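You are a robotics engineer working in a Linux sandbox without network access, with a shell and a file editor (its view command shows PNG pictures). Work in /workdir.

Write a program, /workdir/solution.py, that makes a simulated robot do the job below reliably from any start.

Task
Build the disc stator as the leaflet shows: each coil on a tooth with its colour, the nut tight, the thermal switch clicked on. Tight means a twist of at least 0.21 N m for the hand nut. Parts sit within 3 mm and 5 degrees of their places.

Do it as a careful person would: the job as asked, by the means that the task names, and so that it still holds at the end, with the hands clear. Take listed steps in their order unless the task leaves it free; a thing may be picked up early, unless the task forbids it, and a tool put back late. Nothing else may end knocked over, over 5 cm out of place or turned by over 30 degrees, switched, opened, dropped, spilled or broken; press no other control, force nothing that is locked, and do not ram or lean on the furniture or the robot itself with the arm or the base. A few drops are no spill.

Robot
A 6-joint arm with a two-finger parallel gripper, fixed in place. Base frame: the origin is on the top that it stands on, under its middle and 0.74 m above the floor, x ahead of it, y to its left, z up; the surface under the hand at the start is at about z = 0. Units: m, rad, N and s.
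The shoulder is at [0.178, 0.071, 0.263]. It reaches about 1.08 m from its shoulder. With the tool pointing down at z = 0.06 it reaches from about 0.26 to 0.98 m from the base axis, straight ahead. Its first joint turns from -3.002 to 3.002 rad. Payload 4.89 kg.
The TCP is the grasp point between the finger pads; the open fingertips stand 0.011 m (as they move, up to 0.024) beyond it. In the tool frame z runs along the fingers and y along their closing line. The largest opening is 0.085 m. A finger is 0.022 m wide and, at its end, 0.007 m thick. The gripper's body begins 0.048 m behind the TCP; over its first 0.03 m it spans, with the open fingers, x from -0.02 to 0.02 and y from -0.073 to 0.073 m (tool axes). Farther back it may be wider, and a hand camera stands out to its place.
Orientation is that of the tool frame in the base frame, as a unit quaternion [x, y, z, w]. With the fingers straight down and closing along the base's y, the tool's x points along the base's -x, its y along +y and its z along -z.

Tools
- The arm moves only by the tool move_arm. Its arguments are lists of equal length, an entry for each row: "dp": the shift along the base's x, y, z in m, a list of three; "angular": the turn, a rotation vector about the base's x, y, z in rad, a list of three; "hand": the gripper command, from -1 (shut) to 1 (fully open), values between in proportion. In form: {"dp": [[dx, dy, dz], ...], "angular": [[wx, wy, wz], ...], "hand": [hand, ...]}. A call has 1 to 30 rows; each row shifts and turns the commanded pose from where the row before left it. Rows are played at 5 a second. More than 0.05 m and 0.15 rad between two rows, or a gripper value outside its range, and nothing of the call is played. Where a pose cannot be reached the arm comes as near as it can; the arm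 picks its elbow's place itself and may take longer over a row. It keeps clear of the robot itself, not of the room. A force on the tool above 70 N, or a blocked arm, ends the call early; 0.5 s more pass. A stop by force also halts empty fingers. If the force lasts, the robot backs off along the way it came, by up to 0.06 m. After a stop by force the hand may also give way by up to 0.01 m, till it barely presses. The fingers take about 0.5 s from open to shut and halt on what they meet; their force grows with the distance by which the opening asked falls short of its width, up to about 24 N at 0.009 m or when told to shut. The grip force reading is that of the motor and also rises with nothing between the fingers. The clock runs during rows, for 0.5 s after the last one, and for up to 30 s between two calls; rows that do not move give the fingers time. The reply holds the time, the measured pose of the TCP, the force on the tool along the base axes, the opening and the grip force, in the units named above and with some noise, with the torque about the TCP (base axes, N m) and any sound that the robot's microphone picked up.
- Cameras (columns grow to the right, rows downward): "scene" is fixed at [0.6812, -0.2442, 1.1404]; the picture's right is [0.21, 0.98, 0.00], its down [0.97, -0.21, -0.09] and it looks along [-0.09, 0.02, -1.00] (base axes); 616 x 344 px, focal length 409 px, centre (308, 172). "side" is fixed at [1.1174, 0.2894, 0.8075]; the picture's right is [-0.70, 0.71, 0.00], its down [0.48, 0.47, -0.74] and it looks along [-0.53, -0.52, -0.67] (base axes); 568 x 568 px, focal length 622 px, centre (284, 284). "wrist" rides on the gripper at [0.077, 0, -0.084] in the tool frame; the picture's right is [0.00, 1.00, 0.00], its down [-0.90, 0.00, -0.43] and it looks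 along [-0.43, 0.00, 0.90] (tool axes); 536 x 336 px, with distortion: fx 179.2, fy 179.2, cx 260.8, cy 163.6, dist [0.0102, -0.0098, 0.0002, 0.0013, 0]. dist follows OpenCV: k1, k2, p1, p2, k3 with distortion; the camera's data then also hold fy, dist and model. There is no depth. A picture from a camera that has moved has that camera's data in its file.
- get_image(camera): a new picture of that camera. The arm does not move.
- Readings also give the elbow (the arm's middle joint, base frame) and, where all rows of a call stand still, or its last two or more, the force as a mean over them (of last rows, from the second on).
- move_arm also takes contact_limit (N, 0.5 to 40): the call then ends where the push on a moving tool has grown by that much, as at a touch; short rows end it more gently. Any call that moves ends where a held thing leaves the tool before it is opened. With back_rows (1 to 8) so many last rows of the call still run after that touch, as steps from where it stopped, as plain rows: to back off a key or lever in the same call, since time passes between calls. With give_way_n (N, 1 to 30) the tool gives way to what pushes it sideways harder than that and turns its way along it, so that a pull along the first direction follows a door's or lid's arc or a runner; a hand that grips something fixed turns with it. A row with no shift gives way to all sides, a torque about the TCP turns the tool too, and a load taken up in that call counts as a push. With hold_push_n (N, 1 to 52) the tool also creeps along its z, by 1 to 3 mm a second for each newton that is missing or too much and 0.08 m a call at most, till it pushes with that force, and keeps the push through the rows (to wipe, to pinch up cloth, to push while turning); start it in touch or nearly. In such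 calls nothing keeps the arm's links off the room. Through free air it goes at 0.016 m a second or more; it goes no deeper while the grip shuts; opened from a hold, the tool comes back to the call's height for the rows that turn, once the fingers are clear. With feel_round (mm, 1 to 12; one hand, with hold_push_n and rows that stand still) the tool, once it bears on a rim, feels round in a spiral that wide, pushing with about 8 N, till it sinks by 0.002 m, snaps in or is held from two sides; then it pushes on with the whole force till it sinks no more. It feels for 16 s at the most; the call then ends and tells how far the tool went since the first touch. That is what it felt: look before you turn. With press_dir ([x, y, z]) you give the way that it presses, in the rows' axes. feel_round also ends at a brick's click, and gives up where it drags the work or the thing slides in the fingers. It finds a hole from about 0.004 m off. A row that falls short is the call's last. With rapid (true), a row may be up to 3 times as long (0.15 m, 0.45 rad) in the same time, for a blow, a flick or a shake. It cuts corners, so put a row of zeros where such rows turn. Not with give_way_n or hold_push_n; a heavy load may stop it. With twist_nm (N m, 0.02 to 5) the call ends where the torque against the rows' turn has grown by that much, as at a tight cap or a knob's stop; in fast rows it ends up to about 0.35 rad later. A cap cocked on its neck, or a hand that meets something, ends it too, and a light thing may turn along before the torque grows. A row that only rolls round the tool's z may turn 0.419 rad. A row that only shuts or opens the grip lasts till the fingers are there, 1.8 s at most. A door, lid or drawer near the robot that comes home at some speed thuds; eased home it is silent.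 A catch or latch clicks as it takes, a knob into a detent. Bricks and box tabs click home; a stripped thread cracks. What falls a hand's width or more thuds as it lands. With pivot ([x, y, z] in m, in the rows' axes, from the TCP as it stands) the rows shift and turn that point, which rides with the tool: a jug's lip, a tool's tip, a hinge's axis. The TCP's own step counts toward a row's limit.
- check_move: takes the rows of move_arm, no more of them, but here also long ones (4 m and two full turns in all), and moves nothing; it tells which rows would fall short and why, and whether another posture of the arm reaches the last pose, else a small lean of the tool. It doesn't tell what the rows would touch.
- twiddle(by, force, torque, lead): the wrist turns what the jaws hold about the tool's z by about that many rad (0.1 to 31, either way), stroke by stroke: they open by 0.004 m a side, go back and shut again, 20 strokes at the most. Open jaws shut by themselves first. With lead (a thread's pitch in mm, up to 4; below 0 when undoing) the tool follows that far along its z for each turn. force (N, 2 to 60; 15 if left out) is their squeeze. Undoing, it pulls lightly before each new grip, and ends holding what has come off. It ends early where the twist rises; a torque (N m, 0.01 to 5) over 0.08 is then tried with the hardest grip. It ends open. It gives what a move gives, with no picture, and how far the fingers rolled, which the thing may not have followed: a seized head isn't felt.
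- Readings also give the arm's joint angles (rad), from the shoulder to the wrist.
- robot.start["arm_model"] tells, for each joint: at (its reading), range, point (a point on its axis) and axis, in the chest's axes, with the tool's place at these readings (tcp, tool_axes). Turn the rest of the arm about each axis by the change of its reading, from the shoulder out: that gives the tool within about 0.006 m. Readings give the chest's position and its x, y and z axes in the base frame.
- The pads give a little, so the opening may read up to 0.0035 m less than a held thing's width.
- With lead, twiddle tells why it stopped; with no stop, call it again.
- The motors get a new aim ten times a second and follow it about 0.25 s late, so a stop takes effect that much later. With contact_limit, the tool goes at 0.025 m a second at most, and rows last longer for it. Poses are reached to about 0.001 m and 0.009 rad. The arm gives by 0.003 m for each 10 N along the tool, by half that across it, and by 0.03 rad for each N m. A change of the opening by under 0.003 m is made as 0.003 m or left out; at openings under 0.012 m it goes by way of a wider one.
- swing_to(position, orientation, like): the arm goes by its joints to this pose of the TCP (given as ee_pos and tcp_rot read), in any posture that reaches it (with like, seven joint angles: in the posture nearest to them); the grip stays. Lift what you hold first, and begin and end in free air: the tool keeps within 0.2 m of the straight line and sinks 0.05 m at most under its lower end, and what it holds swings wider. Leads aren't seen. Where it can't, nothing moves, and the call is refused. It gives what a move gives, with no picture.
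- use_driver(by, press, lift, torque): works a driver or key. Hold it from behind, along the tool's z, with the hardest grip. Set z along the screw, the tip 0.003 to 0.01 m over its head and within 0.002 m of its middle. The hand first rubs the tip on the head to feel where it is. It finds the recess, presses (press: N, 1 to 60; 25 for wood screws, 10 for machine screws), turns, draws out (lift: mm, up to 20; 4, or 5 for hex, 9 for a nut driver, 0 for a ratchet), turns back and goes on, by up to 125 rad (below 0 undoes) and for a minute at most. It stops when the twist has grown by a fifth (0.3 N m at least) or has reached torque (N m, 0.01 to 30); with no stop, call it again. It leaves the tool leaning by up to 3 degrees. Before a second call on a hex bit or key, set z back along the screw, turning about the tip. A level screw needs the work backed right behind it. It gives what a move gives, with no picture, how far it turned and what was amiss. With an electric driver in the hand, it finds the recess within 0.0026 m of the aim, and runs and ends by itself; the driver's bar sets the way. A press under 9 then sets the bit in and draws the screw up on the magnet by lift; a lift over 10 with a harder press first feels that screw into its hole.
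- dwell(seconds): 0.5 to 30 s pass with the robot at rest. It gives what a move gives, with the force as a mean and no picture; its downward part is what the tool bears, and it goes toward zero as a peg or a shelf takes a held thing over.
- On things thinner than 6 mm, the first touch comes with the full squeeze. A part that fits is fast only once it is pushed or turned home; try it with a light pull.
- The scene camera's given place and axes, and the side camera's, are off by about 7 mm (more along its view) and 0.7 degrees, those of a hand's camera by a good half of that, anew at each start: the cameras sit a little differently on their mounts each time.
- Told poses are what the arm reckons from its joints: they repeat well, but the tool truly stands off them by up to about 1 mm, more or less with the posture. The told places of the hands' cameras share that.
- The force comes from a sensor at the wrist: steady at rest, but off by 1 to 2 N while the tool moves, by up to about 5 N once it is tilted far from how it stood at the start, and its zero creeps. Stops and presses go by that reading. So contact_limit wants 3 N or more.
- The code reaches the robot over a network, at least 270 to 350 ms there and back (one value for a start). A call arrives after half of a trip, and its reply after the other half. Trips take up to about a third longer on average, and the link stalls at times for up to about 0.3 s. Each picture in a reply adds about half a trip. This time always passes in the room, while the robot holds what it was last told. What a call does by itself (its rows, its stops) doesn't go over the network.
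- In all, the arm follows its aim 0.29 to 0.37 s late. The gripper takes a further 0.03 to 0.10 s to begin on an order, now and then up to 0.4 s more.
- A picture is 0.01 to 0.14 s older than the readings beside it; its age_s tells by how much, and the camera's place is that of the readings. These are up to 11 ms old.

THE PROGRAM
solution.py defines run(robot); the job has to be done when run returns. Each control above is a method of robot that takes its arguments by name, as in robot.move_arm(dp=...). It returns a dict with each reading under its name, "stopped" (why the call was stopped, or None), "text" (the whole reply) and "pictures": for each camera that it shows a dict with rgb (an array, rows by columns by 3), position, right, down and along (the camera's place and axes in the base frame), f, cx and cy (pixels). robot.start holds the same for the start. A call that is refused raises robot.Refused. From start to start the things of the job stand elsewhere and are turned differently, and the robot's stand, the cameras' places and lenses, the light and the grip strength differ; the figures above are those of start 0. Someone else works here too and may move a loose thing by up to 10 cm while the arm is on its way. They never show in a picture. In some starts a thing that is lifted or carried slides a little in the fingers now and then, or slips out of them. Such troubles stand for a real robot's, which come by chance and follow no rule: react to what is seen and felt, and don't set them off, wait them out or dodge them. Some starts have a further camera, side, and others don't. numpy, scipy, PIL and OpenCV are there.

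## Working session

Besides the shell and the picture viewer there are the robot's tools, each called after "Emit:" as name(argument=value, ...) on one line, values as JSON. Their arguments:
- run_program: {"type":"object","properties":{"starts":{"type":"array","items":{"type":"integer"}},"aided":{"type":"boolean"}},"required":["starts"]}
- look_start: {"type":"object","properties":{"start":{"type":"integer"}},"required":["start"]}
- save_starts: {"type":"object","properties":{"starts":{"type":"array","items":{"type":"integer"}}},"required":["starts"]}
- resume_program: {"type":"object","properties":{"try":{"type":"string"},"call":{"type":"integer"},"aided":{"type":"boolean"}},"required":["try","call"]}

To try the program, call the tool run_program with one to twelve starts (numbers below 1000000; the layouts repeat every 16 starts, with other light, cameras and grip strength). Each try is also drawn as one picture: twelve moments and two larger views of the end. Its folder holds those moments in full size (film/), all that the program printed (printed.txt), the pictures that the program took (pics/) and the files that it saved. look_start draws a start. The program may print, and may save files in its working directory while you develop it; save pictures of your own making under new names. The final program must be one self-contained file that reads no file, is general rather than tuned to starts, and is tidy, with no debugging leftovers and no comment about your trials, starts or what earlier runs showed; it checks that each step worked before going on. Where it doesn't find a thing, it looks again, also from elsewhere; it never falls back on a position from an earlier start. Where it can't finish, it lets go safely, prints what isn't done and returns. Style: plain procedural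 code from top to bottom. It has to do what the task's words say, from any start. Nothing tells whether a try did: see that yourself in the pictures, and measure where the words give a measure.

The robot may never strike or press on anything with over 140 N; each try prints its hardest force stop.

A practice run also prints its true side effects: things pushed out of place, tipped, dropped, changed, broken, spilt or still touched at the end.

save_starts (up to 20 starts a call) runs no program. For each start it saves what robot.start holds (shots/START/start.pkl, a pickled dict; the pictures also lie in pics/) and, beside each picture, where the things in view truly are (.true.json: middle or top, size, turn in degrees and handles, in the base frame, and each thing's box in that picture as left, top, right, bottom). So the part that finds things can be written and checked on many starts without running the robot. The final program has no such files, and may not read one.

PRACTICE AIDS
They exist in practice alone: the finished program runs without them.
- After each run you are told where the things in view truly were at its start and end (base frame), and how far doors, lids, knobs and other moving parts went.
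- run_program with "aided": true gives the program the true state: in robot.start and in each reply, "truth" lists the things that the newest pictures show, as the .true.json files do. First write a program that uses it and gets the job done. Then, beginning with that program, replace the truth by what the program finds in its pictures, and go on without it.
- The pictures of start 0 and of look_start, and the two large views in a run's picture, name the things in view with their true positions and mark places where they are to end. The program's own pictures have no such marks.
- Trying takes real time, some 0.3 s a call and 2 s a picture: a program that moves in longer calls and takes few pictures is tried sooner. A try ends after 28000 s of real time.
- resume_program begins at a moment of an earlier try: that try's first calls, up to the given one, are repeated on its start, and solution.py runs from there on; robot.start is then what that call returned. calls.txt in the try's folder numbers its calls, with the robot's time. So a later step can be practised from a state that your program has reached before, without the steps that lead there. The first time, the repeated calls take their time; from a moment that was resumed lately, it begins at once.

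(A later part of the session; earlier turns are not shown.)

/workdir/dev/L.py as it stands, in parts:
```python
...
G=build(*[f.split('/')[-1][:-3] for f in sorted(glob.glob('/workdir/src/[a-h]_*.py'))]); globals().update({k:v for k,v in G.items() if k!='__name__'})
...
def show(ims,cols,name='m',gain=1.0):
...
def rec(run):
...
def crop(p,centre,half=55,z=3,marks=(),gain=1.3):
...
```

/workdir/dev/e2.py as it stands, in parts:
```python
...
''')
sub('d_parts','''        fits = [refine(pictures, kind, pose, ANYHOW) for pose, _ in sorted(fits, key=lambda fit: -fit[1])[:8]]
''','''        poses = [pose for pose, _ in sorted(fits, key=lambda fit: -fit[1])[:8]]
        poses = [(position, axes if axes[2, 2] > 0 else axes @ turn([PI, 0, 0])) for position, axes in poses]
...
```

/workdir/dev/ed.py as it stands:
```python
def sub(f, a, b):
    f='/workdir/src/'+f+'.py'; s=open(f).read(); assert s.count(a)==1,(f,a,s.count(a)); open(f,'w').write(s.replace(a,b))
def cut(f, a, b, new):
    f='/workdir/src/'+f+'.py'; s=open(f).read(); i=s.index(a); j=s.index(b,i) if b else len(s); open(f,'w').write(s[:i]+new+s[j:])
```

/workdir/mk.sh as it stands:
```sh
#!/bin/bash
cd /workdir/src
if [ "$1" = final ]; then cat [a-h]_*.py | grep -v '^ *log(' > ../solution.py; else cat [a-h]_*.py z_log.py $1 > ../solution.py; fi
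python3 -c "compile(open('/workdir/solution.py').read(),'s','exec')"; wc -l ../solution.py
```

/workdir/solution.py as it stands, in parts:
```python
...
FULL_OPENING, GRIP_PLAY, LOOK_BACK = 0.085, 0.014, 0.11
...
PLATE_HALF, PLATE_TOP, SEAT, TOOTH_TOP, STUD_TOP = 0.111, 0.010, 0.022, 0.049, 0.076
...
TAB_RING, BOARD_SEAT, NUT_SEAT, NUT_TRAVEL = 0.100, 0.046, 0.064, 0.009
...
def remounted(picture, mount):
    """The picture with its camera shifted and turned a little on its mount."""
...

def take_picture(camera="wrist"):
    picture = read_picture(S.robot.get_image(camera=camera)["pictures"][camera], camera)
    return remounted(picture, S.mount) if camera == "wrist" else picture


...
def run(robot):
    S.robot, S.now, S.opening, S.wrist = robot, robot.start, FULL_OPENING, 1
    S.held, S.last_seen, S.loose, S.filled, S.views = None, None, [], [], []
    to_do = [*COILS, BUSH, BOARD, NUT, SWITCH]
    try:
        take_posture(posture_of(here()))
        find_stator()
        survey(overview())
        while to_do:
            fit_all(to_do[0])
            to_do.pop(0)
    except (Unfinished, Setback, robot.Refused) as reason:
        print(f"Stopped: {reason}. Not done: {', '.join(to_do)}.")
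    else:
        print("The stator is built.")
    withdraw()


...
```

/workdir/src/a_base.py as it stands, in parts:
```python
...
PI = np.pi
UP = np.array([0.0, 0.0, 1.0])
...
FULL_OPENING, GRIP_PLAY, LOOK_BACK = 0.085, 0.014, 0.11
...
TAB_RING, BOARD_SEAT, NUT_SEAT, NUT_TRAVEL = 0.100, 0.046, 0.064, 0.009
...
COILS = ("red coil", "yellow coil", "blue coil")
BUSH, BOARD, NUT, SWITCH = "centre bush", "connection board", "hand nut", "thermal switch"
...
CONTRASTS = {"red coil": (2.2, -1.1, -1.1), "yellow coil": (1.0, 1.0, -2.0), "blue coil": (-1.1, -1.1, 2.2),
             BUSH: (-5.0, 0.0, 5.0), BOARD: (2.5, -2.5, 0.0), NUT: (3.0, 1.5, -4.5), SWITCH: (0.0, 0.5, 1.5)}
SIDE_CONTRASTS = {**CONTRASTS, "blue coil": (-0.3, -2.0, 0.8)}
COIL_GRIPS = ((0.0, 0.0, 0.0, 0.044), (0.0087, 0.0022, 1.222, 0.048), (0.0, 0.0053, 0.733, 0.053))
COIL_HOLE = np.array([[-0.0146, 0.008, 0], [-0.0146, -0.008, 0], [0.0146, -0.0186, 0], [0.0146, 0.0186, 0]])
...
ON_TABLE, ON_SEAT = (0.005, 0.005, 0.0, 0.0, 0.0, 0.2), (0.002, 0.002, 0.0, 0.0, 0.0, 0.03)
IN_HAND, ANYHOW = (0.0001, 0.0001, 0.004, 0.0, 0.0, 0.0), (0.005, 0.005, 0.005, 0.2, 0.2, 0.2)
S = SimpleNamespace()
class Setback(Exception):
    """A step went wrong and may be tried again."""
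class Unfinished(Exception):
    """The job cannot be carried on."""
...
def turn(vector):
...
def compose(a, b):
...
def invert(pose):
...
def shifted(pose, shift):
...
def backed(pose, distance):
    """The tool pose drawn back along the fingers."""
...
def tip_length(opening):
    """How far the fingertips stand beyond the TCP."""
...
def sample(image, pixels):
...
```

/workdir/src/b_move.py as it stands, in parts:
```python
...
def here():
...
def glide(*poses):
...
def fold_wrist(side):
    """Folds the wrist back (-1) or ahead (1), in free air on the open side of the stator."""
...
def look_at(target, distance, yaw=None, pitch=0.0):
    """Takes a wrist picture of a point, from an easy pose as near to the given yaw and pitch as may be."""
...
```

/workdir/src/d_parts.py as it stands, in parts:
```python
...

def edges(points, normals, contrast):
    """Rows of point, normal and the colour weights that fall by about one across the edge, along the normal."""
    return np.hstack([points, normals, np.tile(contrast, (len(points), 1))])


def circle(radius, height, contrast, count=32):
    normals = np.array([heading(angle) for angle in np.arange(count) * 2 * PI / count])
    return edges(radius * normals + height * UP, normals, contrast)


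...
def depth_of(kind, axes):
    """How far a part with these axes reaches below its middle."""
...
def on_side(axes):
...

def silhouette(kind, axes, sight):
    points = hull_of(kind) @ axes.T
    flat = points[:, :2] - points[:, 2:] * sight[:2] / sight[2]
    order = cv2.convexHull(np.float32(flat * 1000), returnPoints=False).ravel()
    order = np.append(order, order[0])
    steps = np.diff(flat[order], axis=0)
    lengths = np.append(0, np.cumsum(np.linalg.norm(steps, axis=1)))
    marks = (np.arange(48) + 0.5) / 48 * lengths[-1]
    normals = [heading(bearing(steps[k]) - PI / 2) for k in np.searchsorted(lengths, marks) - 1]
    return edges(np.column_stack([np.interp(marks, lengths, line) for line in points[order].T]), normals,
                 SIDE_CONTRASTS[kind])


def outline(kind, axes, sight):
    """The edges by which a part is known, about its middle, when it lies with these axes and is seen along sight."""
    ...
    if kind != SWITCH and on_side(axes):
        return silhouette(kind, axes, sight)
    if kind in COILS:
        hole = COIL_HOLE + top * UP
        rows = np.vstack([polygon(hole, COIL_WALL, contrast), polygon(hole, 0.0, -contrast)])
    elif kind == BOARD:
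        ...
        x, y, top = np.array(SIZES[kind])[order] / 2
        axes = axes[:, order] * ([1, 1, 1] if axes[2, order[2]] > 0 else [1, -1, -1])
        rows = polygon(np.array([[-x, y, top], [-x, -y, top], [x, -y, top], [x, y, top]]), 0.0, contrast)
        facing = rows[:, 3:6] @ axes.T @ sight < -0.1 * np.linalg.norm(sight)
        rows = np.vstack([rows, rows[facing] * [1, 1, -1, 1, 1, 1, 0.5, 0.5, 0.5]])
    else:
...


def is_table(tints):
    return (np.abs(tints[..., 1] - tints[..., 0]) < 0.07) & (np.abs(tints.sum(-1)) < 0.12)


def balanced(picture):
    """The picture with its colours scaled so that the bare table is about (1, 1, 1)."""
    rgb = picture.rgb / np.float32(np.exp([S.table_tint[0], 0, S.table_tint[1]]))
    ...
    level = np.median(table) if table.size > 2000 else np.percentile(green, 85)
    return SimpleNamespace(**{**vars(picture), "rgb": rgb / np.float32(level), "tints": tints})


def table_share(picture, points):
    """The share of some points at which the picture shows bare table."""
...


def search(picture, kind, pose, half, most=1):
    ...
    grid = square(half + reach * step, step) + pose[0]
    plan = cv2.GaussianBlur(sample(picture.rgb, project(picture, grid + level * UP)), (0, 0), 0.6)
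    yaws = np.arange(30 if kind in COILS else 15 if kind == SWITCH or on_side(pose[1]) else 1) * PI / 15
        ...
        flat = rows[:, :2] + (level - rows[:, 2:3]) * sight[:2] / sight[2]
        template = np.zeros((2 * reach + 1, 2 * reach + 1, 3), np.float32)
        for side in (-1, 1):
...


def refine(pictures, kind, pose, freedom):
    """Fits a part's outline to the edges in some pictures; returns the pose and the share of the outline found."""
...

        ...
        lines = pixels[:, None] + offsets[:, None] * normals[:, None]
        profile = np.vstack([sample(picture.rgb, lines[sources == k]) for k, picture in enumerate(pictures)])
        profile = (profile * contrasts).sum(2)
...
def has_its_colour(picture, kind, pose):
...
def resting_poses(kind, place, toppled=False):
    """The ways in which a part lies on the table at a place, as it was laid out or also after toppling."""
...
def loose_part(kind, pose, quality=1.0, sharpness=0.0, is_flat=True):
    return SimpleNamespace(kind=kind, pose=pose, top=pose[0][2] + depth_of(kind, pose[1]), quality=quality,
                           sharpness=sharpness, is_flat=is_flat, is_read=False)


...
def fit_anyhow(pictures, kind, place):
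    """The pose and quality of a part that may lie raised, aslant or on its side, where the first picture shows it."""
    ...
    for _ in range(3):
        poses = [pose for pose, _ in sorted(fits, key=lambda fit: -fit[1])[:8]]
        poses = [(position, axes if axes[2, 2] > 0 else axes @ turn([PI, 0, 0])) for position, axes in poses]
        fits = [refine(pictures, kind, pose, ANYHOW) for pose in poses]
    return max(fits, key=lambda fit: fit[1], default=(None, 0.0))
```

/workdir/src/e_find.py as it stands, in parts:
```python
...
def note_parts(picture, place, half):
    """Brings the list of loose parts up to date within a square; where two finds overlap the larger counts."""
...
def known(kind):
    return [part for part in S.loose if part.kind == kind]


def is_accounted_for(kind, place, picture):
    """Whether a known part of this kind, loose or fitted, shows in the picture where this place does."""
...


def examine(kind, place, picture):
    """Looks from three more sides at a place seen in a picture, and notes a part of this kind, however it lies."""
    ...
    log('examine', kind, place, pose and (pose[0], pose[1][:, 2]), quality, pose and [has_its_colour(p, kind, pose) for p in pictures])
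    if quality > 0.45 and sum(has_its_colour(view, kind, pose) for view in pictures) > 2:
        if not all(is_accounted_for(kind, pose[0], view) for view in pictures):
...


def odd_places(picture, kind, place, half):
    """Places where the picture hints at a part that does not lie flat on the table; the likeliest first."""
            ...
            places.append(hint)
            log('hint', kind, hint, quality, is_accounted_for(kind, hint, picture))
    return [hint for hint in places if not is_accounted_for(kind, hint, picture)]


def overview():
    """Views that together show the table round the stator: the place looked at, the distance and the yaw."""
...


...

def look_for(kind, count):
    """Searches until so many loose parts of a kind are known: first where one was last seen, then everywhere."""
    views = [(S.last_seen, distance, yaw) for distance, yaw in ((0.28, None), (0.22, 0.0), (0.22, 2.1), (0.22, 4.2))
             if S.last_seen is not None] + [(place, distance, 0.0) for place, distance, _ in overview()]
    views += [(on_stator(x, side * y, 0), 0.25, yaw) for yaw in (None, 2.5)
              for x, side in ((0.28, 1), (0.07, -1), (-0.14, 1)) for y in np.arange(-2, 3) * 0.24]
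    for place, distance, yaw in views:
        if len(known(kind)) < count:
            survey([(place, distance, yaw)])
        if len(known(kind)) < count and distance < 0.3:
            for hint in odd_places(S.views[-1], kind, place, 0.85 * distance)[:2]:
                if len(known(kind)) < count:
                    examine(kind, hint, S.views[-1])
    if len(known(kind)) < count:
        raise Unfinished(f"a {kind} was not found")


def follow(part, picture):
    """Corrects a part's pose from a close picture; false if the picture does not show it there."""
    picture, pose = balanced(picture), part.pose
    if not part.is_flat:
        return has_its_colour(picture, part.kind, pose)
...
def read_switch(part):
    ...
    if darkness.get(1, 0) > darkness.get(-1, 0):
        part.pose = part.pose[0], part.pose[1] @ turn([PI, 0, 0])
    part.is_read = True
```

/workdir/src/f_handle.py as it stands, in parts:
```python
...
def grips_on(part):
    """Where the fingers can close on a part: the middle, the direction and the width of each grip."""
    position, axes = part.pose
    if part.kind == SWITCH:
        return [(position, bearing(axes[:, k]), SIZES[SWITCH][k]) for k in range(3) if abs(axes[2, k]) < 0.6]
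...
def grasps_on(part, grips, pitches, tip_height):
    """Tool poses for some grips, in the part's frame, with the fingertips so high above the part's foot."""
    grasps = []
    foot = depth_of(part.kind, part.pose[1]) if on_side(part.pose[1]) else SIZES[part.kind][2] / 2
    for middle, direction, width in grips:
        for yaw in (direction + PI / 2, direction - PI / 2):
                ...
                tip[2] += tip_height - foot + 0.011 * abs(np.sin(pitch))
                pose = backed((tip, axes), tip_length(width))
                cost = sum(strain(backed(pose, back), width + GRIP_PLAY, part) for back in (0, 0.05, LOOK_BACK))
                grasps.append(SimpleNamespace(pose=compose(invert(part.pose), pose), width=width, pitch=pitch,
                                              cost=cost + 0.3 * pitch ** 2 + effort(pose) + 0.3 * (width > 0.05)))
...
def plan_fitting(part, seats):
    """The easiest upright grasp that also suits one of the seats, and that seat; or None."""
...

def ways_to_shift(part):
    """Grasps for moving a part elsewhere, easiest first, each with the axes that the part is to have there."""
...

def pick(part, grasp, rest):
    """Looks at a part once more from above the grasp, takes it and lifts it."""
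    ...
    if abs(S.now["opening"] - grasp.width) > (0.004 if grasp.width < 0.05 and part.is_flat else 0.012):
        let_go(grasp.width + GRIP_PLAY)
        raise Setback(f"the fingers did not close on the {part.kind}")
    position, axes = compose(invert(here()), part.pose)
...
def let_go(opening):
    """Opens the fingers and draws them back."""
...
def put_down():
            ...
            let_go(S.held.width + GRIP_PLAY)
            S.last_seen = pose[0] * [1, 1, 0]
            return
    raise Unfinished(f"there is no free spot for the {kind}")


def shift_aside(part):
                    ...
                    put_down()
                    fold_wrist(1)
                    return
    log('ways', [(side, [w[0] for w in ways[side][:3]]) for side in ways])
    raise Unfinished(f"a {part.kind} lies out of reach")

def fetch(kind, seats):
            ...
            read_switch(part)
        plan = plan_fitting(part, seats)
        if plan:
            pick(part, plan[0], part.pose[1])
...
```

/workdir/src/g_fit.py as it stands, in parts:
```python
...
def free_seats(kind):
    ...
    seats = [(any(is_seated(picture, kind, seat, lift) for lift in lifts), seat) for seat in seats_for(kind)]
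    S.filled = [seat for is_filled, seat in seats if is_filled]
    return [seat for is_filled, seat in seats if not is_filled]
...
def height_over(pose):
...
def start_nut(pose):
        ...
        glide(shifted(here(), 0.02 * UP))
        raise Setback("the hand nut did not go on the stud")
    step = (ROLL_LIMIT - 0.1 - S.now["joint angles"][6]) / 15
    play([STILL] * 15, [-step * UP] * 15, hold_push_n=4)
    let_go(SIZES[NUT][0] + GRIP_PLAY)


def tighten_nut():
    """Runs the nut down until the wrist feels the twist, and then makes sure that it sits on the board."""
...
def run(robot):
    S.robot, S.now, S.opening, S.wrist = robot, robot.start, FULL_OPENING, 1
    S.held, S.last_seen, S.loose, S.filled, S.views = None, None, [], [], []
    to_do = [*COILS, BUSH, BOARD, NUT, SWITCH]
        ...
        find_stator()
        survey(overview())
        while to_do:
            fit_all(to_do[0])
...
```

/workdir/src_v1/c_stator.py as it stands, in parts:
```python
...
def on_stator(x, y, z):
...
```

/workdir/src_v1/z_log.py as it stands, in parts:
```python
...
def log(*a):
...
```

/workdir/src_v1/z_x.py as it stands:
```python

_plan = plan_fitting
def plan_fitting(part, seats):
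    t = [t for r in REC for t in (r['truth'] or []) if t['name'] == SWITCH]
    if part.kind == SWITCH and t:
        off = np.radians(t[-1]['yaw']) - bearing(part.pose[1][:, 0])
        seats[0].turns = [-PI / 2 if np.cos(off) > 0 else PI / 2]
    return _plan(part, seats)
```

```bash
cd /workdir/dev; cat > e6.py <<'E'
from ed import *
# outline: the face that is up
sub('d_parts','''        return silhouette(kind, axes, sight)
    if kind in COILS:''','''        return silhouette(kind, axes, sight)
    if kind != SWITCH and axes[2, 2] < 0:
        axes = turned_over(axes)
    if kind in COILS:''')
sub('d_parts','''def silhouette(''','''def turned_over(axes):
    return axes * [1, -1, -1]


def levelled(kind, pose):
    """The pose without the lean that a part has when it rests partly on something else."""
    position, axes = pose
    normal = axes[:, np.argmax(np.abs(axes[2])) if kind == SWITCH else 2]
    if kind != SWITCH and on_side(axes):
        return pose
    lean = np.arccos(min(abs(normal[2]), 1.0))
    return position, turn(np.sign(normal[2]) * np.cross(normal, UP) / np.sinc(lean / PI)) @ axes


def silhouette(''')
sub('d_parts','''        axes = axes[:, order] * ([1, 1, 1] if axes[2, order[2]] > 0 else [1, -1, -1])
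''','''        axes = axes[:, order] if axes[2, order[2]] > 0 else turned_over(axes[:, order])
''')
sub('d_parts','''        poses = [pose for pose, _ in sorted(fits, key=lambda fit: -fit[1])[:8]]
        poses = [(position, axes if axes[2, 2] > 0 else axes @ turn([PI, 0, 0])) for position, axes in poses]
        fits = [refine(pictures, kind, pose, ANYHOW) for pose in poses]
''','''        fits = [refine(pictures, kind, pose, ANYHOW) for pose, _ in sorted(fits, key=lambda fit: -fit[1])[:8]]
''')
sub('d_parts','is_flat=is_flat, is_read=False)','is_flat=is_flat, is_read=False, is_stuck=False)')
sub('e_find','part.pose[1] @ turn([PI, 0, 0])','turned_over(part.pose[1])')
sub('e_find','if part.kind == kind]','if part.kind == kind and not part.is_stuck]')
cut('e_find','def is_accounted_for','def examine','''def is_accounted_for(place, picture):
    """Whether a known part, loose or fitted, shows in the picture where this place does."""
    sight = (place - picture.position) / np.linalg.norm(place - picture.position)
    taken = S.loose + sum(S.filled.values(), [])
    return any(np.linalg.norm(np.cross(other.pose[0] - place, sight)) < 0.015 for other in taken)


''')
cut('e_find','    if quality > 0.45 and sum(','def odd_places','''    if quality > (0.7 if kind == SWITCH else 0.45) and sum(has_its_colour(view, kind, pose) for view in pictures) > 2:
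        if not all(is_accounted_for(pose[0], view) for view in pictures):
            S.loose.append(loose_part(kind, pose, quality, np.inf, is_flat=False))


''')
sub('e_find',"is_accounted_for(kind, hint, picture))","is_accounted_for(hint, picture))")
sub('e_find',"if not is_accounted_for(kind, hint, picture)]","if not is_accounted_for(hint, picture)]")
cut('e_find','def look_for','def follow','''def look_for(kind, count):
    """Searches until so many loose parts of a kind are known: first for flat ones, then for those that lie anyhow."""
    near = [(S.last_seen, distance, yaw) for distance, yaw in ((0.28, None), (0.22, 0.0), (0.22, 2.1), (0.22, 4.2))
            if S.last_seen is not None]
    far = [(on_stator(x, side * y, 0), 0.25, yaw) for yaw in (None, 2.5)
           for x, side in ((0.07, 1), (0.28, -1), (-0.14, 1)) for y in np.arange(-2, 3) * 0.24]
    for view in near + overview(yaw=0.0):
        if len(known(kind)) < count:
            survey(*view)
    for place, distance, yaw in near + far:
        if len(known(kind)) < count:
            survey(place, distance, yaw)
        if len(known(kind)) < count:
            for hint in odd_places(S.views[-1], kind, place, 0.85 * distance)[:2]:
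                if len(known(kind)) < count:
                    examine(kind, hint, S.views[-1])
    if len(known(kind)) < count:
        raise Unfinished(f"a {kind} was not found within reach")


''')
cut('e_find','def overview','def look_for','''def overview(yaw=None):
    """Views that together show the table round the stator: the place looked at, the distance and the yaw."""
    places = [(0.12, 0.3), (-0.1, 0.3), (-0.14, 0), (-0.1, -0.3), (0.12, -0.3), (0.12, 0)]
    return [(on_stator(x, y, 0), 0.36, yaw) for x, y in places]


def survey(place, distance=0.28, yaw=None):
    note_parts(look_at(place, distance, yaw), place, 0.85 * distance)


''')
sub('g_fit','''        survey(overview())
''','''        for view in overview():
            survey(*view)
''')
sub('g_fit','S.filled = [seat','S.filled[kind] = [seat')
sub('g_fit','''    S.held, S.last_seen, S.loose, S.filled, S.views = None, None, [], [], []''','''    S.held, S.last_seen, S.loose, S.filled, S.views, S.nut_top = None, None, [], {}, [], UP''')
# grasps on leaning parts
sub('f_handle','''    position, axes = part.pose
    if part.kind == SWITCH:''','''    position, axes = levelled(part.kind, part.pose)
    if part.kind == SWITCH:''')
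cut('f_handle','    grasps = []\n','    for middle','''    grasps, level = [], levelled(part.kind, part.pose)
    foot = depth_of(part.kind, level[1])
''')
sub('f_handle','''                pose = backed((tip, axes), tip_length(width))
''','''                grasp = compose(invert(level), backed((tip, axes), tip_length(width)))
                pose = compose(part.pose, grasp)
''')
sub('f_handle','SimpleNamespace(pose=compose(invert(part.pose), pose), width','SimpleNamespace(pose=grasp, width')
cut('f_handle','def ways_to_shift','def pick','''def uprightness(kind, axes):
    """One for a part that stands as it is fitted; coils and the bush are alike at both ends."""
    return abs(axes[2, 2]) if kind in COILS + (BUSH,) else axes[2, 2]


def ways_to_shift(part):
    """Grasps for moving a part elsewhere, easiest first, each with the axes that the part is to have there."""
    options, level = [], levelled(part.kind, part.pose)[1]
    pitches = np.radians([-45, -40, -30, -20, -10, 0, 10, 20, 30, 40, 45, 50, 55])
    heights = (0.006,) if part.kind == BOARD else (0.003,) if part.is_flat else (0.004, 0.011)
    for grasp in sum((grasps_on(part, grips_on(part), pitches, height) for height in heights), []):
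        for tilt in (0, PI / 2, -PI / 2):
            axes = turn(tilt * level @ grasp.pose[1][:, 1]) @ level
            gain = uprightness(part.kind, axes) > min(uprightness(part.kind, level) + 0.5, 0.7)
            if -0.8 < grasp.pitch + tilt < 1.0 and (gain or tilt == 0):
                options.append((grasp.cost + (0 if gain else 1), grasp, axes))
    return sorted(options, key=lambda option: option[0])[:15]


''')
sub('f_handle','''        let_go(grasp.width + GRIP_PLAY)
        raise Setback(f"the fingers did not close on the {part.kind}")''','''        is_there = S.now["opening"] > 0.01
        let_go(grasp.width + GRIP_PLAY)
        if is_there:
            examine(part.kind, part.pose[0], balanced(look_at(part.pose[0], 0.22)))
        raise Setback(f"the fingers did not close on the {part.kind}")''')
sub('f_handle','''            S.last_seen = pose[0] * [1, 1, 0]
''','''            S.last_seen = pose[0] * [1, 1, 0]
            if kind == NUT:
                S.nut_top = pose[1][:, 2]
''')
sub('f_handle','''                    fold_wrist(1)
                    return
''','''                    fold_wrist(1)
                    survey(S.last_seen)
                    return
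''')
sub('f_handle','''    raise Unfinished(f"a {part.kind} lies out of reach")''','''    part.is_stuck = True
    raise Setback(f"a {part.kind} lies out of reach")''')
sub('f_handle','''        plan = plan_fitting(part, seats)
''','''        elif kind != SWITCH and part.pose[1][:, 2] @ (S.nut_top if kind == NUT else UP) < 0:
            part.pose = part.pose[0], turned_over(part.pose[1])
        plan = plan_fitting(part, seats)
''')
sub('g_fit','''        raise Setback("the hand nut did not go on the stud")
''','''        raise Setback("the hand nut did not go on the stud")
    if height_over(pose) < NUT_TRAVEL / 3:
        glide(shifted(here(), 0.03 * UP))
        S.held.pose = S.held.pose[0], turned_over(S.held.pose[1])
        S.held.rest = turned_over(S.held.rest)
        raise Setback("the hand nut is upside down, as it slides past the thread")
''')
E
python3 e6.py; cat > t6.py <<'E'
from L import *
print(open('/workdir/runs/035_start60/log.txt').read().split('INJECT blue')[1][:900])
E
python3 t6.py | cut -c1-200
```

```text
 coil edge [0.6072 -0.2173 0.] (((0.594 -0.216 0.032) 90) ((0.594 -0.216 0.032) 90))
722 c328 p68 SETBACK injected
725 c331 p69 seated blue coil [1.36 -4.32 0.00] 0.25 False
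725 c331 p69 seated blue coil [3.68 4.45 0.00] 0.25 False
725 c331 p69 seated blue coil [-5.16 0.67 0.00] 0.25 False
728 c334 p70 parts ((therma [0.7884 -0.2999 0.0073] 1.15) (centre [0.7876 -0.2072 0.012] 0.92) (blue c [0.4089 -0.1056 0.012] 0.94))
728 c334 p70 hint blue coil [0.8341 -0.4448 0.0198] 0.625 True
754 c337 p71 parts ((centre [0.7876 -0.2072 0.012] 0.92))
771 c340 p72 parts ((centre [0.7876 -0.2072 0.012] 0.92))
787 c343 p73 parts ((centre [0.7876 -0.2072 0.012] 0.92))
787 c343 p73 hint blue coil [0.4103 -0.106 0.0134] 0.95 True
807 c347 p74 parts ((connec [0.3512 -0.4102 0.009] 1) (hand n [0.2546 -0.4151 0.008] 1) (blue c [0.4089 -0.1056 0.012] 0.94))
814 c350 p75 parts ((connec [0.3512 -0.4102 0.009] 1
```

```bash
cd /workdir/dev; cat > e7.py <<'E'
from ed import *
sub('f_handle','''        elif kind != SWITCH and part.pose[1][:, 2] @ (S.nut_top if kind == NUT else UP) < 0:''','''        if kind == NUT and part.pose[1][:, 2] @ S.nut_top < -0.5:''')
sub('e_find','''            S.loose.append(loose_part(kind, pose, quality, np.inf, is_flat=False))''','''            axes = pose[1] if pose[1][2, 2] > 0 else turned_over(pose[1])
            S.loose.append(loose_part(kind, (pose[0], axes), quality, np.inf, is_flat=False))''')
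E
python3 e7.py; cat > t2.py <<'E'
from L import *
def test(run,kind,idx,true,variants):
    R=rec(run); P=[balanced(R[i]['p']) for i in idx]
    for v,h in variants:
        G['SIDE_CONTRASTS'][kind]=v; G['SIZES'][kind]=(0.044,0.051,h)
        best=max((refine(P[:3],kind,(true,turn(y*UP)@ax),ANYHOW) for _,ax in resting_poses(kind,true,True)[1:] for y in np.arange(24)*PI/12),key=lambda f:f[1])
        for _ in range(2): best=refine(P[:3],kind,best[0],ANYHOW)
        print(kind,v,h,(best[0][0]-true)*1000,best[0][1][2],round(best[1],2),[round(float(refine([p],kind,best[0],ON_TABLE)[1]),2) for p in P],[bool(has_its_colour(p,kind,best[0])) for p in P])
    return [crop(R[i]['p'],best[0][0],half=40,z=3,marks=[(best[0][0]+outline(kind,best[0][1],best[0][0]-R[i]['p'].position)[:,:3],(0,255,0))]) for i in idx]
V=[((-0.3,-2,0.8),0.024),((2.2,-1.1,-1.1),0.024),((2.2,-1.1,-1.1),0.021),((3,-2,-1),0.021),((2.5,-2.5,0),0.022),((2,-3,1),0.024),((2,-3,1),0.022)]
a=test('034_start60','blue coil',[112,113,114,89,90],np.array([0.449,-0.136,0.02]),V)
b=test('035_start60','blue coil',[71,72,73,70,69],np.array([0.594,-0.216,0.032]),V)
show(a+b,5)
E
python3 t2.py
```

```text
blue coil (-0.3, -2, 0.8) 0.024 [0.356 0.077 0.957] [ 0.34   0.94  -0.016] 0.52 [0.56, 0.62, 0.48, 0.31, 0.79] [True, True, True, True, True]
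blue coil (2.2, -1.1, -1.1) 0.024 [  1.712  -0.509 -10.786] [0.056 0.997 0.058] 0.24 [0.38, 0.29, 0.29, 0.23, 0.17] [True, True, True, True, True]
blue coil (2.2, -1.1, -1.1) 0.021 [ 1.102  2.683 -5.936] [0.886 0.464 0.004] 0.39 [0.31, 0.25, 0.73, 0.73, 0.23] [True, True, True, True, True]
blue coil (3, -2, -1) 0.021 [ 1.103  3.137 -5.889] [0.774 0.633 0.011] 0.52 [0.25, 0.25, 0.79, 0.75, 0.19] [True, True, True, True, True]
blue coil (2.5, -2.5, 0) 0.022 [ 2.976  2.825 -4.329] [-0.944 -0.323  0.064] 0.31 [0.29, 0.4, 0.5, 0.21, 0.17] [True, True, True, True, True]
blue coil (2, -3, 1) 0.024 [ 3.48   2.145 -9.973] [ 0.778  0.625 -0.061] 0.18 [0.1, 0.12, 0.33, 0.15, 0.23] [True, True, True, True, True]
blue coil (2, -3, 1) 0.022 [3.398 3.303 1.107] [-0.846  0.529 -0.059] 0.27 [0.12, 0.19, 0.46, 0.25, 0.17] [True, True, True, True, True]
blue coil (-0.3, -2, 0.8) 0.024 [-6.545  3.86   4.789] [-0.535  0.842  0.071] 0.15 [0.17, 0.19, 0.27, 0.17, 0.21] [False, True, False, True, True]
blue coil (2.2, -1.1, -1.1) 0.024 [-1.912 -1.977 -8.585] [-0.991 -0.076 -0.113] 0.25 [0.29, 0.38, 0.31, 0.12, 0.35] [True, True, True, True, False]
blue coil (2.2, -1.1, -1.1) 0.021 [-0.102 -1.23  -3.081] [-0.989 -0.13  -0.065] 0.42 [0.29, 0.69, 0.35, 0.33, 0.29] [True, True, True, True, True]
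blue coil (3, -2, -1) 0.021 [-0.445 -0.686 -3.176] [-0.987 -0.149 -0.064] 0.47 [0.27, 0.71, 0.4, 0.33, 0.31] [True, True, True, True, True]
blue coil (2.5, -2.5, 0) 0.022 [ 0.076 -1.791 -5.246] [-0.997 -0.009 -0.077] 0.35 [0.31, 0.67, 0.29, 0.35, 0.33] [True, True, True, True, True]
blue coil (2, -3, 1) 0.024 [ 1.08  -4.444  8.326] [0.096 0.994 0.05 ] 0.15 [0.15, 0.15, 0.17, 0.12, 0.17] [False, False, False, False, True]
blue coil (2, -3, 1) 0.022 [ 1.253 -3.605  1.306] [ 0.985 -0.091 -0.148] 0.17 [0.19, 0.21, 0.15, 0.19, 0.15] [False, False, False, False, True]
```

```bash
cd /workdir/dev; cat > t7.py <<'E'
from L import *
def chroma(p,mode):
    rgb=p.rgb; c=np.ptp(rgb,axis=2)
    if mode==1: c=c/(rgb.max(2)+0.25)
    if mode==2: c=cv2.morphologyEx(c/(rgb.max(2)+0.25),cv2.MORPH_CLOSE,np.ones((3,3)))
    q=SimpleNamespace(**vars(p)); q.rgb=np.float32(np.dstack([c,rgb[...,1],c])); return q
def test(run,kind,idx,true,variants):
    R=rec(run); P0=[balanced(R[i]['p']) for i in idx]
    for v,mode in variants:
        G['SIDE_CONTRASTS'][kind]=v; P=[chroma(p,mode) for p in P0]
        best=max((refine(P[:3],kind,(true,turn(y*UP)@ax),ANYHOW) for _,ax in resting_poses(kind,true,True)[1:] for y in np.arange(24)*PI/12),key=lambda f:f[1])
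        for _ in range(2): best=refine(P[:3],kind,best[0],ANYHOW)
        print(kind,v,mode,(best[0][0]-true)*1000,best[0][1][2],round(best[1],2),[round(float(refine([p],kind,best[0],ON_TABLE)[1]),2) for p in P])
    for p in P: p.rgb=p.rgb[...,[0,0,0]]*250
    return [crop(p,best[0][0],half=40,z=3,marks=[(best[0][0]+outline(kind,best[0][1],best[0][0]-p.position)[:,:3],(0,255,0))]) for p in P]
V=[((4,0,0),0),((3,0,0),1),((5,0,0),1),((4,0,0),2)]
a=test('034_start60','blue coil',[112,113,114,89,90],np.array([0.449,-0.136,0.02]),V)
b=test('035_start60','blue coil',[71,72,73,70,69],np.array([0.594,-0.216,0.032]),V)
c=test('034_start65','red coil',[19,20,21,22,18],np.array([0.695,-0.174,0.022]),V)
d=test('034_start58','red coil',[19,20,21,18,18],np.array([0.67,-0.33,0.032]),V)
show(a+b+c+d,5)
E
python3 t7.py
```

```text
blue coil (4, 0, 0) 0 [0.757 0.325 4.25 ] [0.284 0.959 0.002] 0.63 [0.75, 0.85, 0.62, 0.46, 0.83]
blue coil (3, 0, 0) 1 [0.558 0.176 3.434] [ 0.315  0.949 -0.008] 0.66 [0.77, 0.88, 0.58, 0.48, 0.79]
blue coil (5, 0, 0) 1 [0.553 0.195 3.529] [ 0.298  0.955 -0.008] 0.7 [0.69, 0.88, 0.62, 0.44, 0.85]
blue coil (4, 0, 0) 2 [0.396 0.271 3.617] [ 0.28   0.96  -0.018] 0.69 [0.75, 0.88, 0.56, 0.56, 0.81]
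blue coil (4, 0, 0) 0 [-0.545 -0.81  -4.031] [-0.997  0.049  0.063] 0.56 [0.67, 0.71, 0.25, 0.56, 0.21]
blue coil (3, 0, 0) 1 [-0.501 -0.192 -6.37 ] [0.294 0.953 0.069] 0.49 [0.52, 0.67, 0.31, 0.42, 0.31]
blue coil (5, 0, 0) 1 [-0.63   0.174 -5.973] [0.278 0.958 0.068] 0.53 [0.58, 0.71, 0.4, 0.44, 0.33]
blue coil (4, 0, 0) 2 [0.473 0.13  1.576] [-1.    -0.004  0.02 ] 0.46 [0.58, 0.77, 0.48, 0.35, 0.33]
red coil (4, 0, 0) 0 [0.063 0.087 0.905] [-0.999 -0.045  0.008] 0.81 [0.92, 0.85, 0.75, 0.58, 0.9]
red coil (3, 0, 0) 1 [ 0.352 -0.01   0.067] [-1.    -0.015  0.012] 0.89 [0.9, 0.88, 0.88, 0.54, 0.85]
red coil (5, 0, 0) 1 [ 0.628 -0.042 -0.017] [-1.     0.016  0.012] 0.88 [0.9, 0.9, 0.88, 0.62, 0.85]
red coil (4, 0, 0) 2 [ 0.846 -0.076  0.046] [-0.999  0.034  0.012] 0.88 [0.92, 0.92, 0.88, 0.54, 0.83]
red coil (4, 0, 0) 0 [-0.853 -1.719  1.241] [-0.991 -0.136  0.01 ] 0.74 [0.71, 0.9, 0.77, 0.88, 0.88]
red coil (3, 0, 0) 1 [-0.527  0.843  2.43 ] [-0.994 -0.107 -0.011] 0.79 [0.73, 0.79, 0.9, 0.77, 0.77]
red coil (5, 0, 0) 1 [-0.498  0.938  1.867] [-0.995 -0.101 -0.012] 0.8 [0.75, 0.81, 0.92, 0.77, 0.77]
red coil (4, 0, 0) 2 [-0.521  0.404  2.267] [-0.998 -0.063 -0.008] 0.78 [0.73, 0.81, 0.81, 0.69, 0.69]
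```

View /workdir/tmp/m.png

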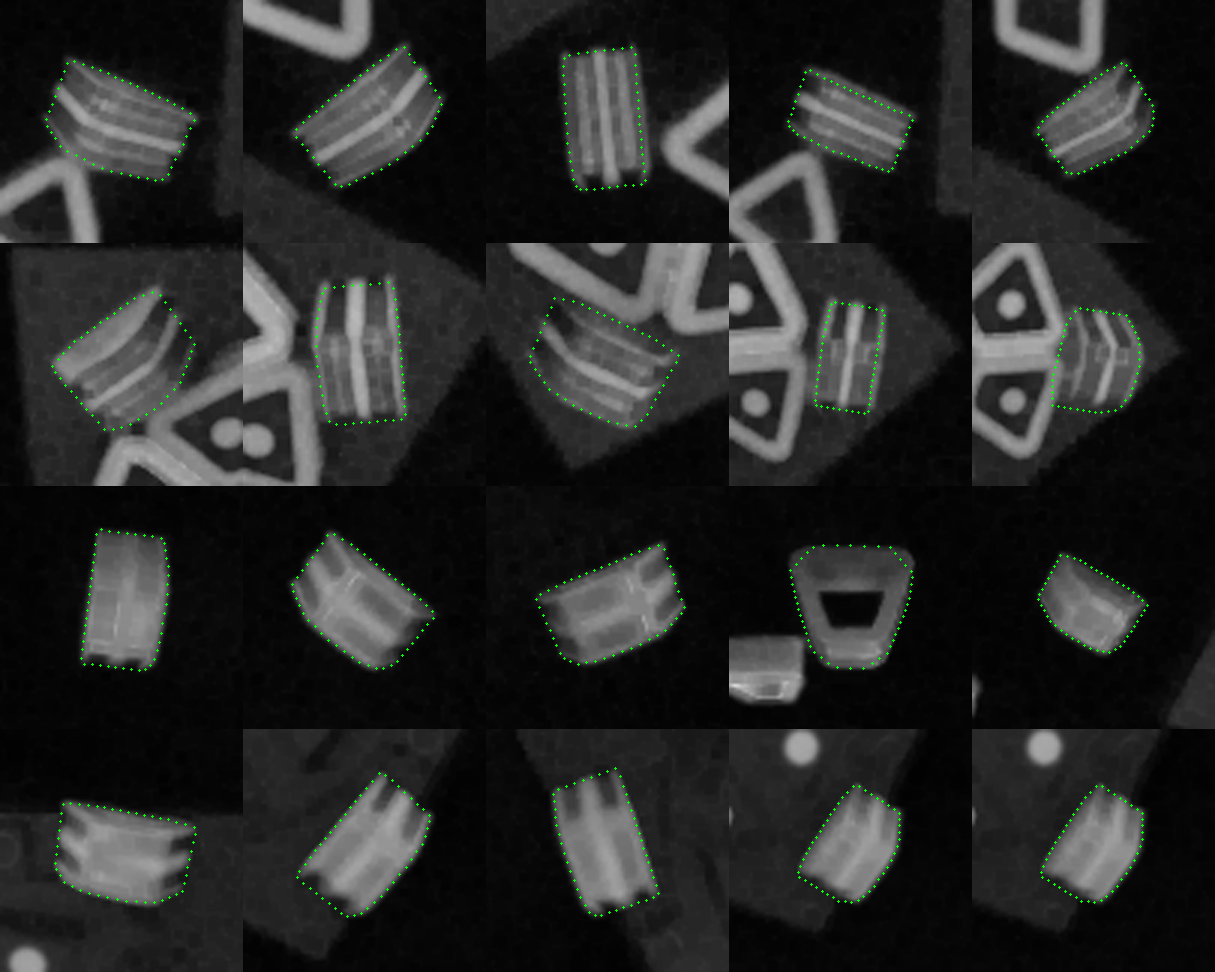

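```bash
cd /workdir/dev; cat > e8.py <<'E'
from ed import *
sub('a_base','''SIDE_CONTRASTS = {**CONTRASTS, "blue coil": (-0.3, -2.0, 0.8)}
''','')
cut('d_parts','def edges','def circle','''def edges(points, normals, contrast, saturation=0.0):
    """Rows of point, normal and the weights of colours and saturation whose sum falls by about one at the edge."""
    return np.hstack([points, normals, np.tile([*contrast, saturation], (len(points), 1))])


''')
sub('d_parts','''    return edges(np.column_stack([np.interp(marks, lengths, line) for line in points[order].T]), normals,
                 SIDE_CONTRASTS[kind])''','''    points = np.column_stack([np.interp(marks, lengths, line) for line in points[order].T])
    return edges(points, normals, CONTRASTS[BUSH]) if kind == BUSH else edges(points, normals, (0, 0, 0), 4.0)''')
sub('d_parts','[1, 1, -1, 1, 1, 1, 0.5, 0.5, 0.5]','[1, 1, -1, 1, 1, 1, 0.5, 0.5, 0.5, 0.5]')
sub('d_parts','2 * reach + 1, 3), np.float32)','2 * reach + 1, 4), np.float32)')
sub('d_parts','''    """The picture with its colours scaled so that the bare table is about (1, 1, 1)."""''','''    """The picture with its colours scaled so that the bare table is about one, and its saturation as a fourth."""''')
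sub('d_parts','''    return SimpleNamespace(**{**vars(picture), "rgb": rgb / np.float32(level), "tints": tints})''','''    layers = np.dstack([rgb, np.ptp(rgb, axis=2)]) / np.float32(level)
    return SimpleNamespace(**vars(picture), layers=layers, tints=tints)''')
sub('d_parts','plan = cv2.GaussianBlur(sample(picture.rgb,','plan = cv2.GaussianBlur(sample(picture.layers,')
sub('d_parts','np.vstack([sample(picture.rgb, lines','np.vstack([sample(picture.layers, lines')
E
python3 e8.py; grep -n "balanced(" ../src/[a-h]*.py | cut -c1-170; cat > t3.py <<'E'
from L import *
G['log']=lambda *a: print(*a)
for run,kind,idx in (('034_start60','blue coil',(70,71,78)),('035_start60','blue coil',(70,71,72)),('035_start74',NUT,(138,))):
    R=rec(run); S.filled={}
    for i in idx:
        p=balanced(R[i]['p']); t=time.time()
        place=p.position+p.axes@[0,-0.2,1]*(p.position[2]/-(p.axes@[0,-0.2,1])[2])
        print(run,i,place); odd_places(p,kind,place,0.2); print(time.time()-t)
for run,kind,idx,pl in (('034_start60','blue coil',(78,112,113,114),[0.45,-0.136,0.017]),('035_start60','blue coil',(70,71,72,73),[0.594,-0.216,0.032]),('035_start74',NUT,(138,139,140,141),[0.3308,-0.289,0.0058])):
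    R=rec(run); P=[balanced(R[i]['p']) for i in idx]
    t=time.time(); f=fit_anyhow(P,kind,np.array(pl)); print(f[0][0],f[0][1][2],f[1],[bool(has_its_colour(p,kind,f[0])) for p in P],time.time()-t)
E
python3 t3.py
```

```text
../src/d_parts.py:103:def balanced(picture):
../src/e_find.py:12:    picture = balanced(picture)
../src/e_find.py:38:    pictures = [picture] + [balanced(look_at(place, 0.2, yaw, 0.1)) for yaw in (0.0, 2.1, 4.2)]
../src/e_find.py:96:    picture, pose = balanced(picture), part.pose
../src/e_find.py:113:        is_gone = table_share(balanced(picture), face_points(part.kind, part.pose)) > 0.8
../src/e_find.py:119:        examine(part.kind, part.pose[0], balanced(picture))
../src/e_find.py:133:    picture = balanced(look_at(part.pose[0], 0.17, pitch=0.25))
../src/f_handle.py:99:            examine(part.kind, part.pose[0], balanced(look_at(part.pose[0], 0.22)))
../src/g_fit.py:29:    picture = balanced(look_at(on_stator(0.02, 0, TOOTH_TOP), 0.24, pitch=0.1))
../src/g_fit.py:38:    picture, expected = balanced(take_picture()), compose(here(), S.held.pose)
../src/g_fit.py:126:    if not is_seated(balanced(look_at(on_stator(0, 0, NUT_SEAT), 0.2, pitch=-0.35)), NUT, seats_for(NUT)[0]):
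034_start60 70 [ 0.475 -0.213  0.   ]
hint blue coil [ 0.408 -0.106  0.01 ] 1.0 False
12.256091356277466
034_start60 71 [ 0.472 -0.214  0.   ]
hint blue coil [ 0.408 -0.105  0.01 ] 0.9625 False
18.195703983306885
034_start60 78 [ 0.474 -0.213  0.   ]
hint blue coil [ 0.45  -0.136  0.023] 0.7916666666666666 False
hint blue coil [ 0.392 -0.098  0.003] 0.6458333333333334 False
hint blue coil [ 0.362 -0.021  0.034] 0.6041666666666666 False
hint blue coil [ 0.418 -0.105  0.033] 0.5833333333333334 False
19.966432332992554
035_start60 70 [ 0.609 -0.219  0.   ]
hint blue coil [ 0.597 -0.204  0.035] 0.5416666666666666 False
12.05966305732727
035_start60 71 [ 0.606 -0.219  0.   ]
hint blue coil [ 0.595 -0.218  0.029] 0.6666666666666666 False
hint blue coil [ 0.619 -0.209  0.059] 0.5 False
18.584845781326294
035_start60 72 [ 0.609 -0.219  0.   ]
hint blue coil [ 0.594 -0.214  0.043] 0.5625 False
17.854580640792847
035_start74 138 [ 0.327 -0.286  0.   ]
hint hand nut [ 0.331 -0.289  0.005] 0.7916666666666666 False
2.3477890491485596
[ 0.45  -0.136  0.023] [0.253 0.967 0.01 ] 0.6302083333333334 [True, True, True, True] 38.36149764060974
[ 0.595 -0.218  0.024] [0.519 0.852 0.066] 0.4947916666666667 [True, True, True, False] 39.027910470962524
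[ 0.333 -0.289  0.014] [-0.689 -0.722 -0.06 ] 0.640625 [True, True, True, True] 18.184374809265137
```

```bash
cd /workdir/dev; cat > e9.py <<'E'
from ed import *
import re
s=open('/workdir/src/d_parts.py').read()
i=s.index('def is_table'); j=s.index('def table_share'); block=s[i:j]
open('/workdir/src/d_parts.py','w').write(s[:i]+s[j:])
sub('b_move','def take_picture',block+'def take_picture')
sub('b_move','''    return remounted(picture, S.mount) if camera == "wrist" else picture''','''    return balanced(remounted(picture, S.mount) if camera == "wrist" else picture)''')
sub('e_find','''    picture = balanced(picture)
''','')
sub('e_find','balanced(look_at(place, 0.2, yaw, 0.1))','look_at(place, 0.2, yaw, 0.1)')
sub('e_find','''    picture, pose = balanced(picture), part.pose
''','''    pose = part.pose
''')
sub('e_find','table_share(balanced(picture),','table_share(picture,')
sub('e_find','part.pose[0], balanced(picture))','part.pose[0], picture)')
sub('e_find','balanced(look_at(part.pose[0], 0.17, pitch=0.25))','look_at(part.pose[0], 0.17, pitch=0.25)')
sub('f_handle','balanced(look_at(part.pose[0], 0.22))','look_at(part.pose[0], 0.22)')
sub('g_fit','balanced(look_at(on_stator(0.02, 0, TOOTH_TOP), 0.24, pitch=0.1))','look_at(on_stator(0.02, 0, TOOTH_TOP), 0.24, pitch=0.1)')
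sub('g_fit','balanced(take_picture())','take_picture()')
sub('g_fit','balanced(look_at(on_stator(0, 0, NUT_SEAT), 0.2, pitch=-0.35))','look_at(on_stator(0, 0, NUT_SEAT), 0.2, pitch=-0.35)')
sub('g_fit','S.opening, S.wrist = robot, robot.start, FULL_OPENING, 1','S.opening, S.wrist, S.table_tint = robot, robot.start, FULL_OPENING, 1, np.zeros(2)')
E
python3 e9.py; cd ..; ./mk.sh z_x.py; python3 -m pyflakes solution.py 2>&1 | head
```

```text
1408 ../solution.py
python3.13: No module named pyflakes
```

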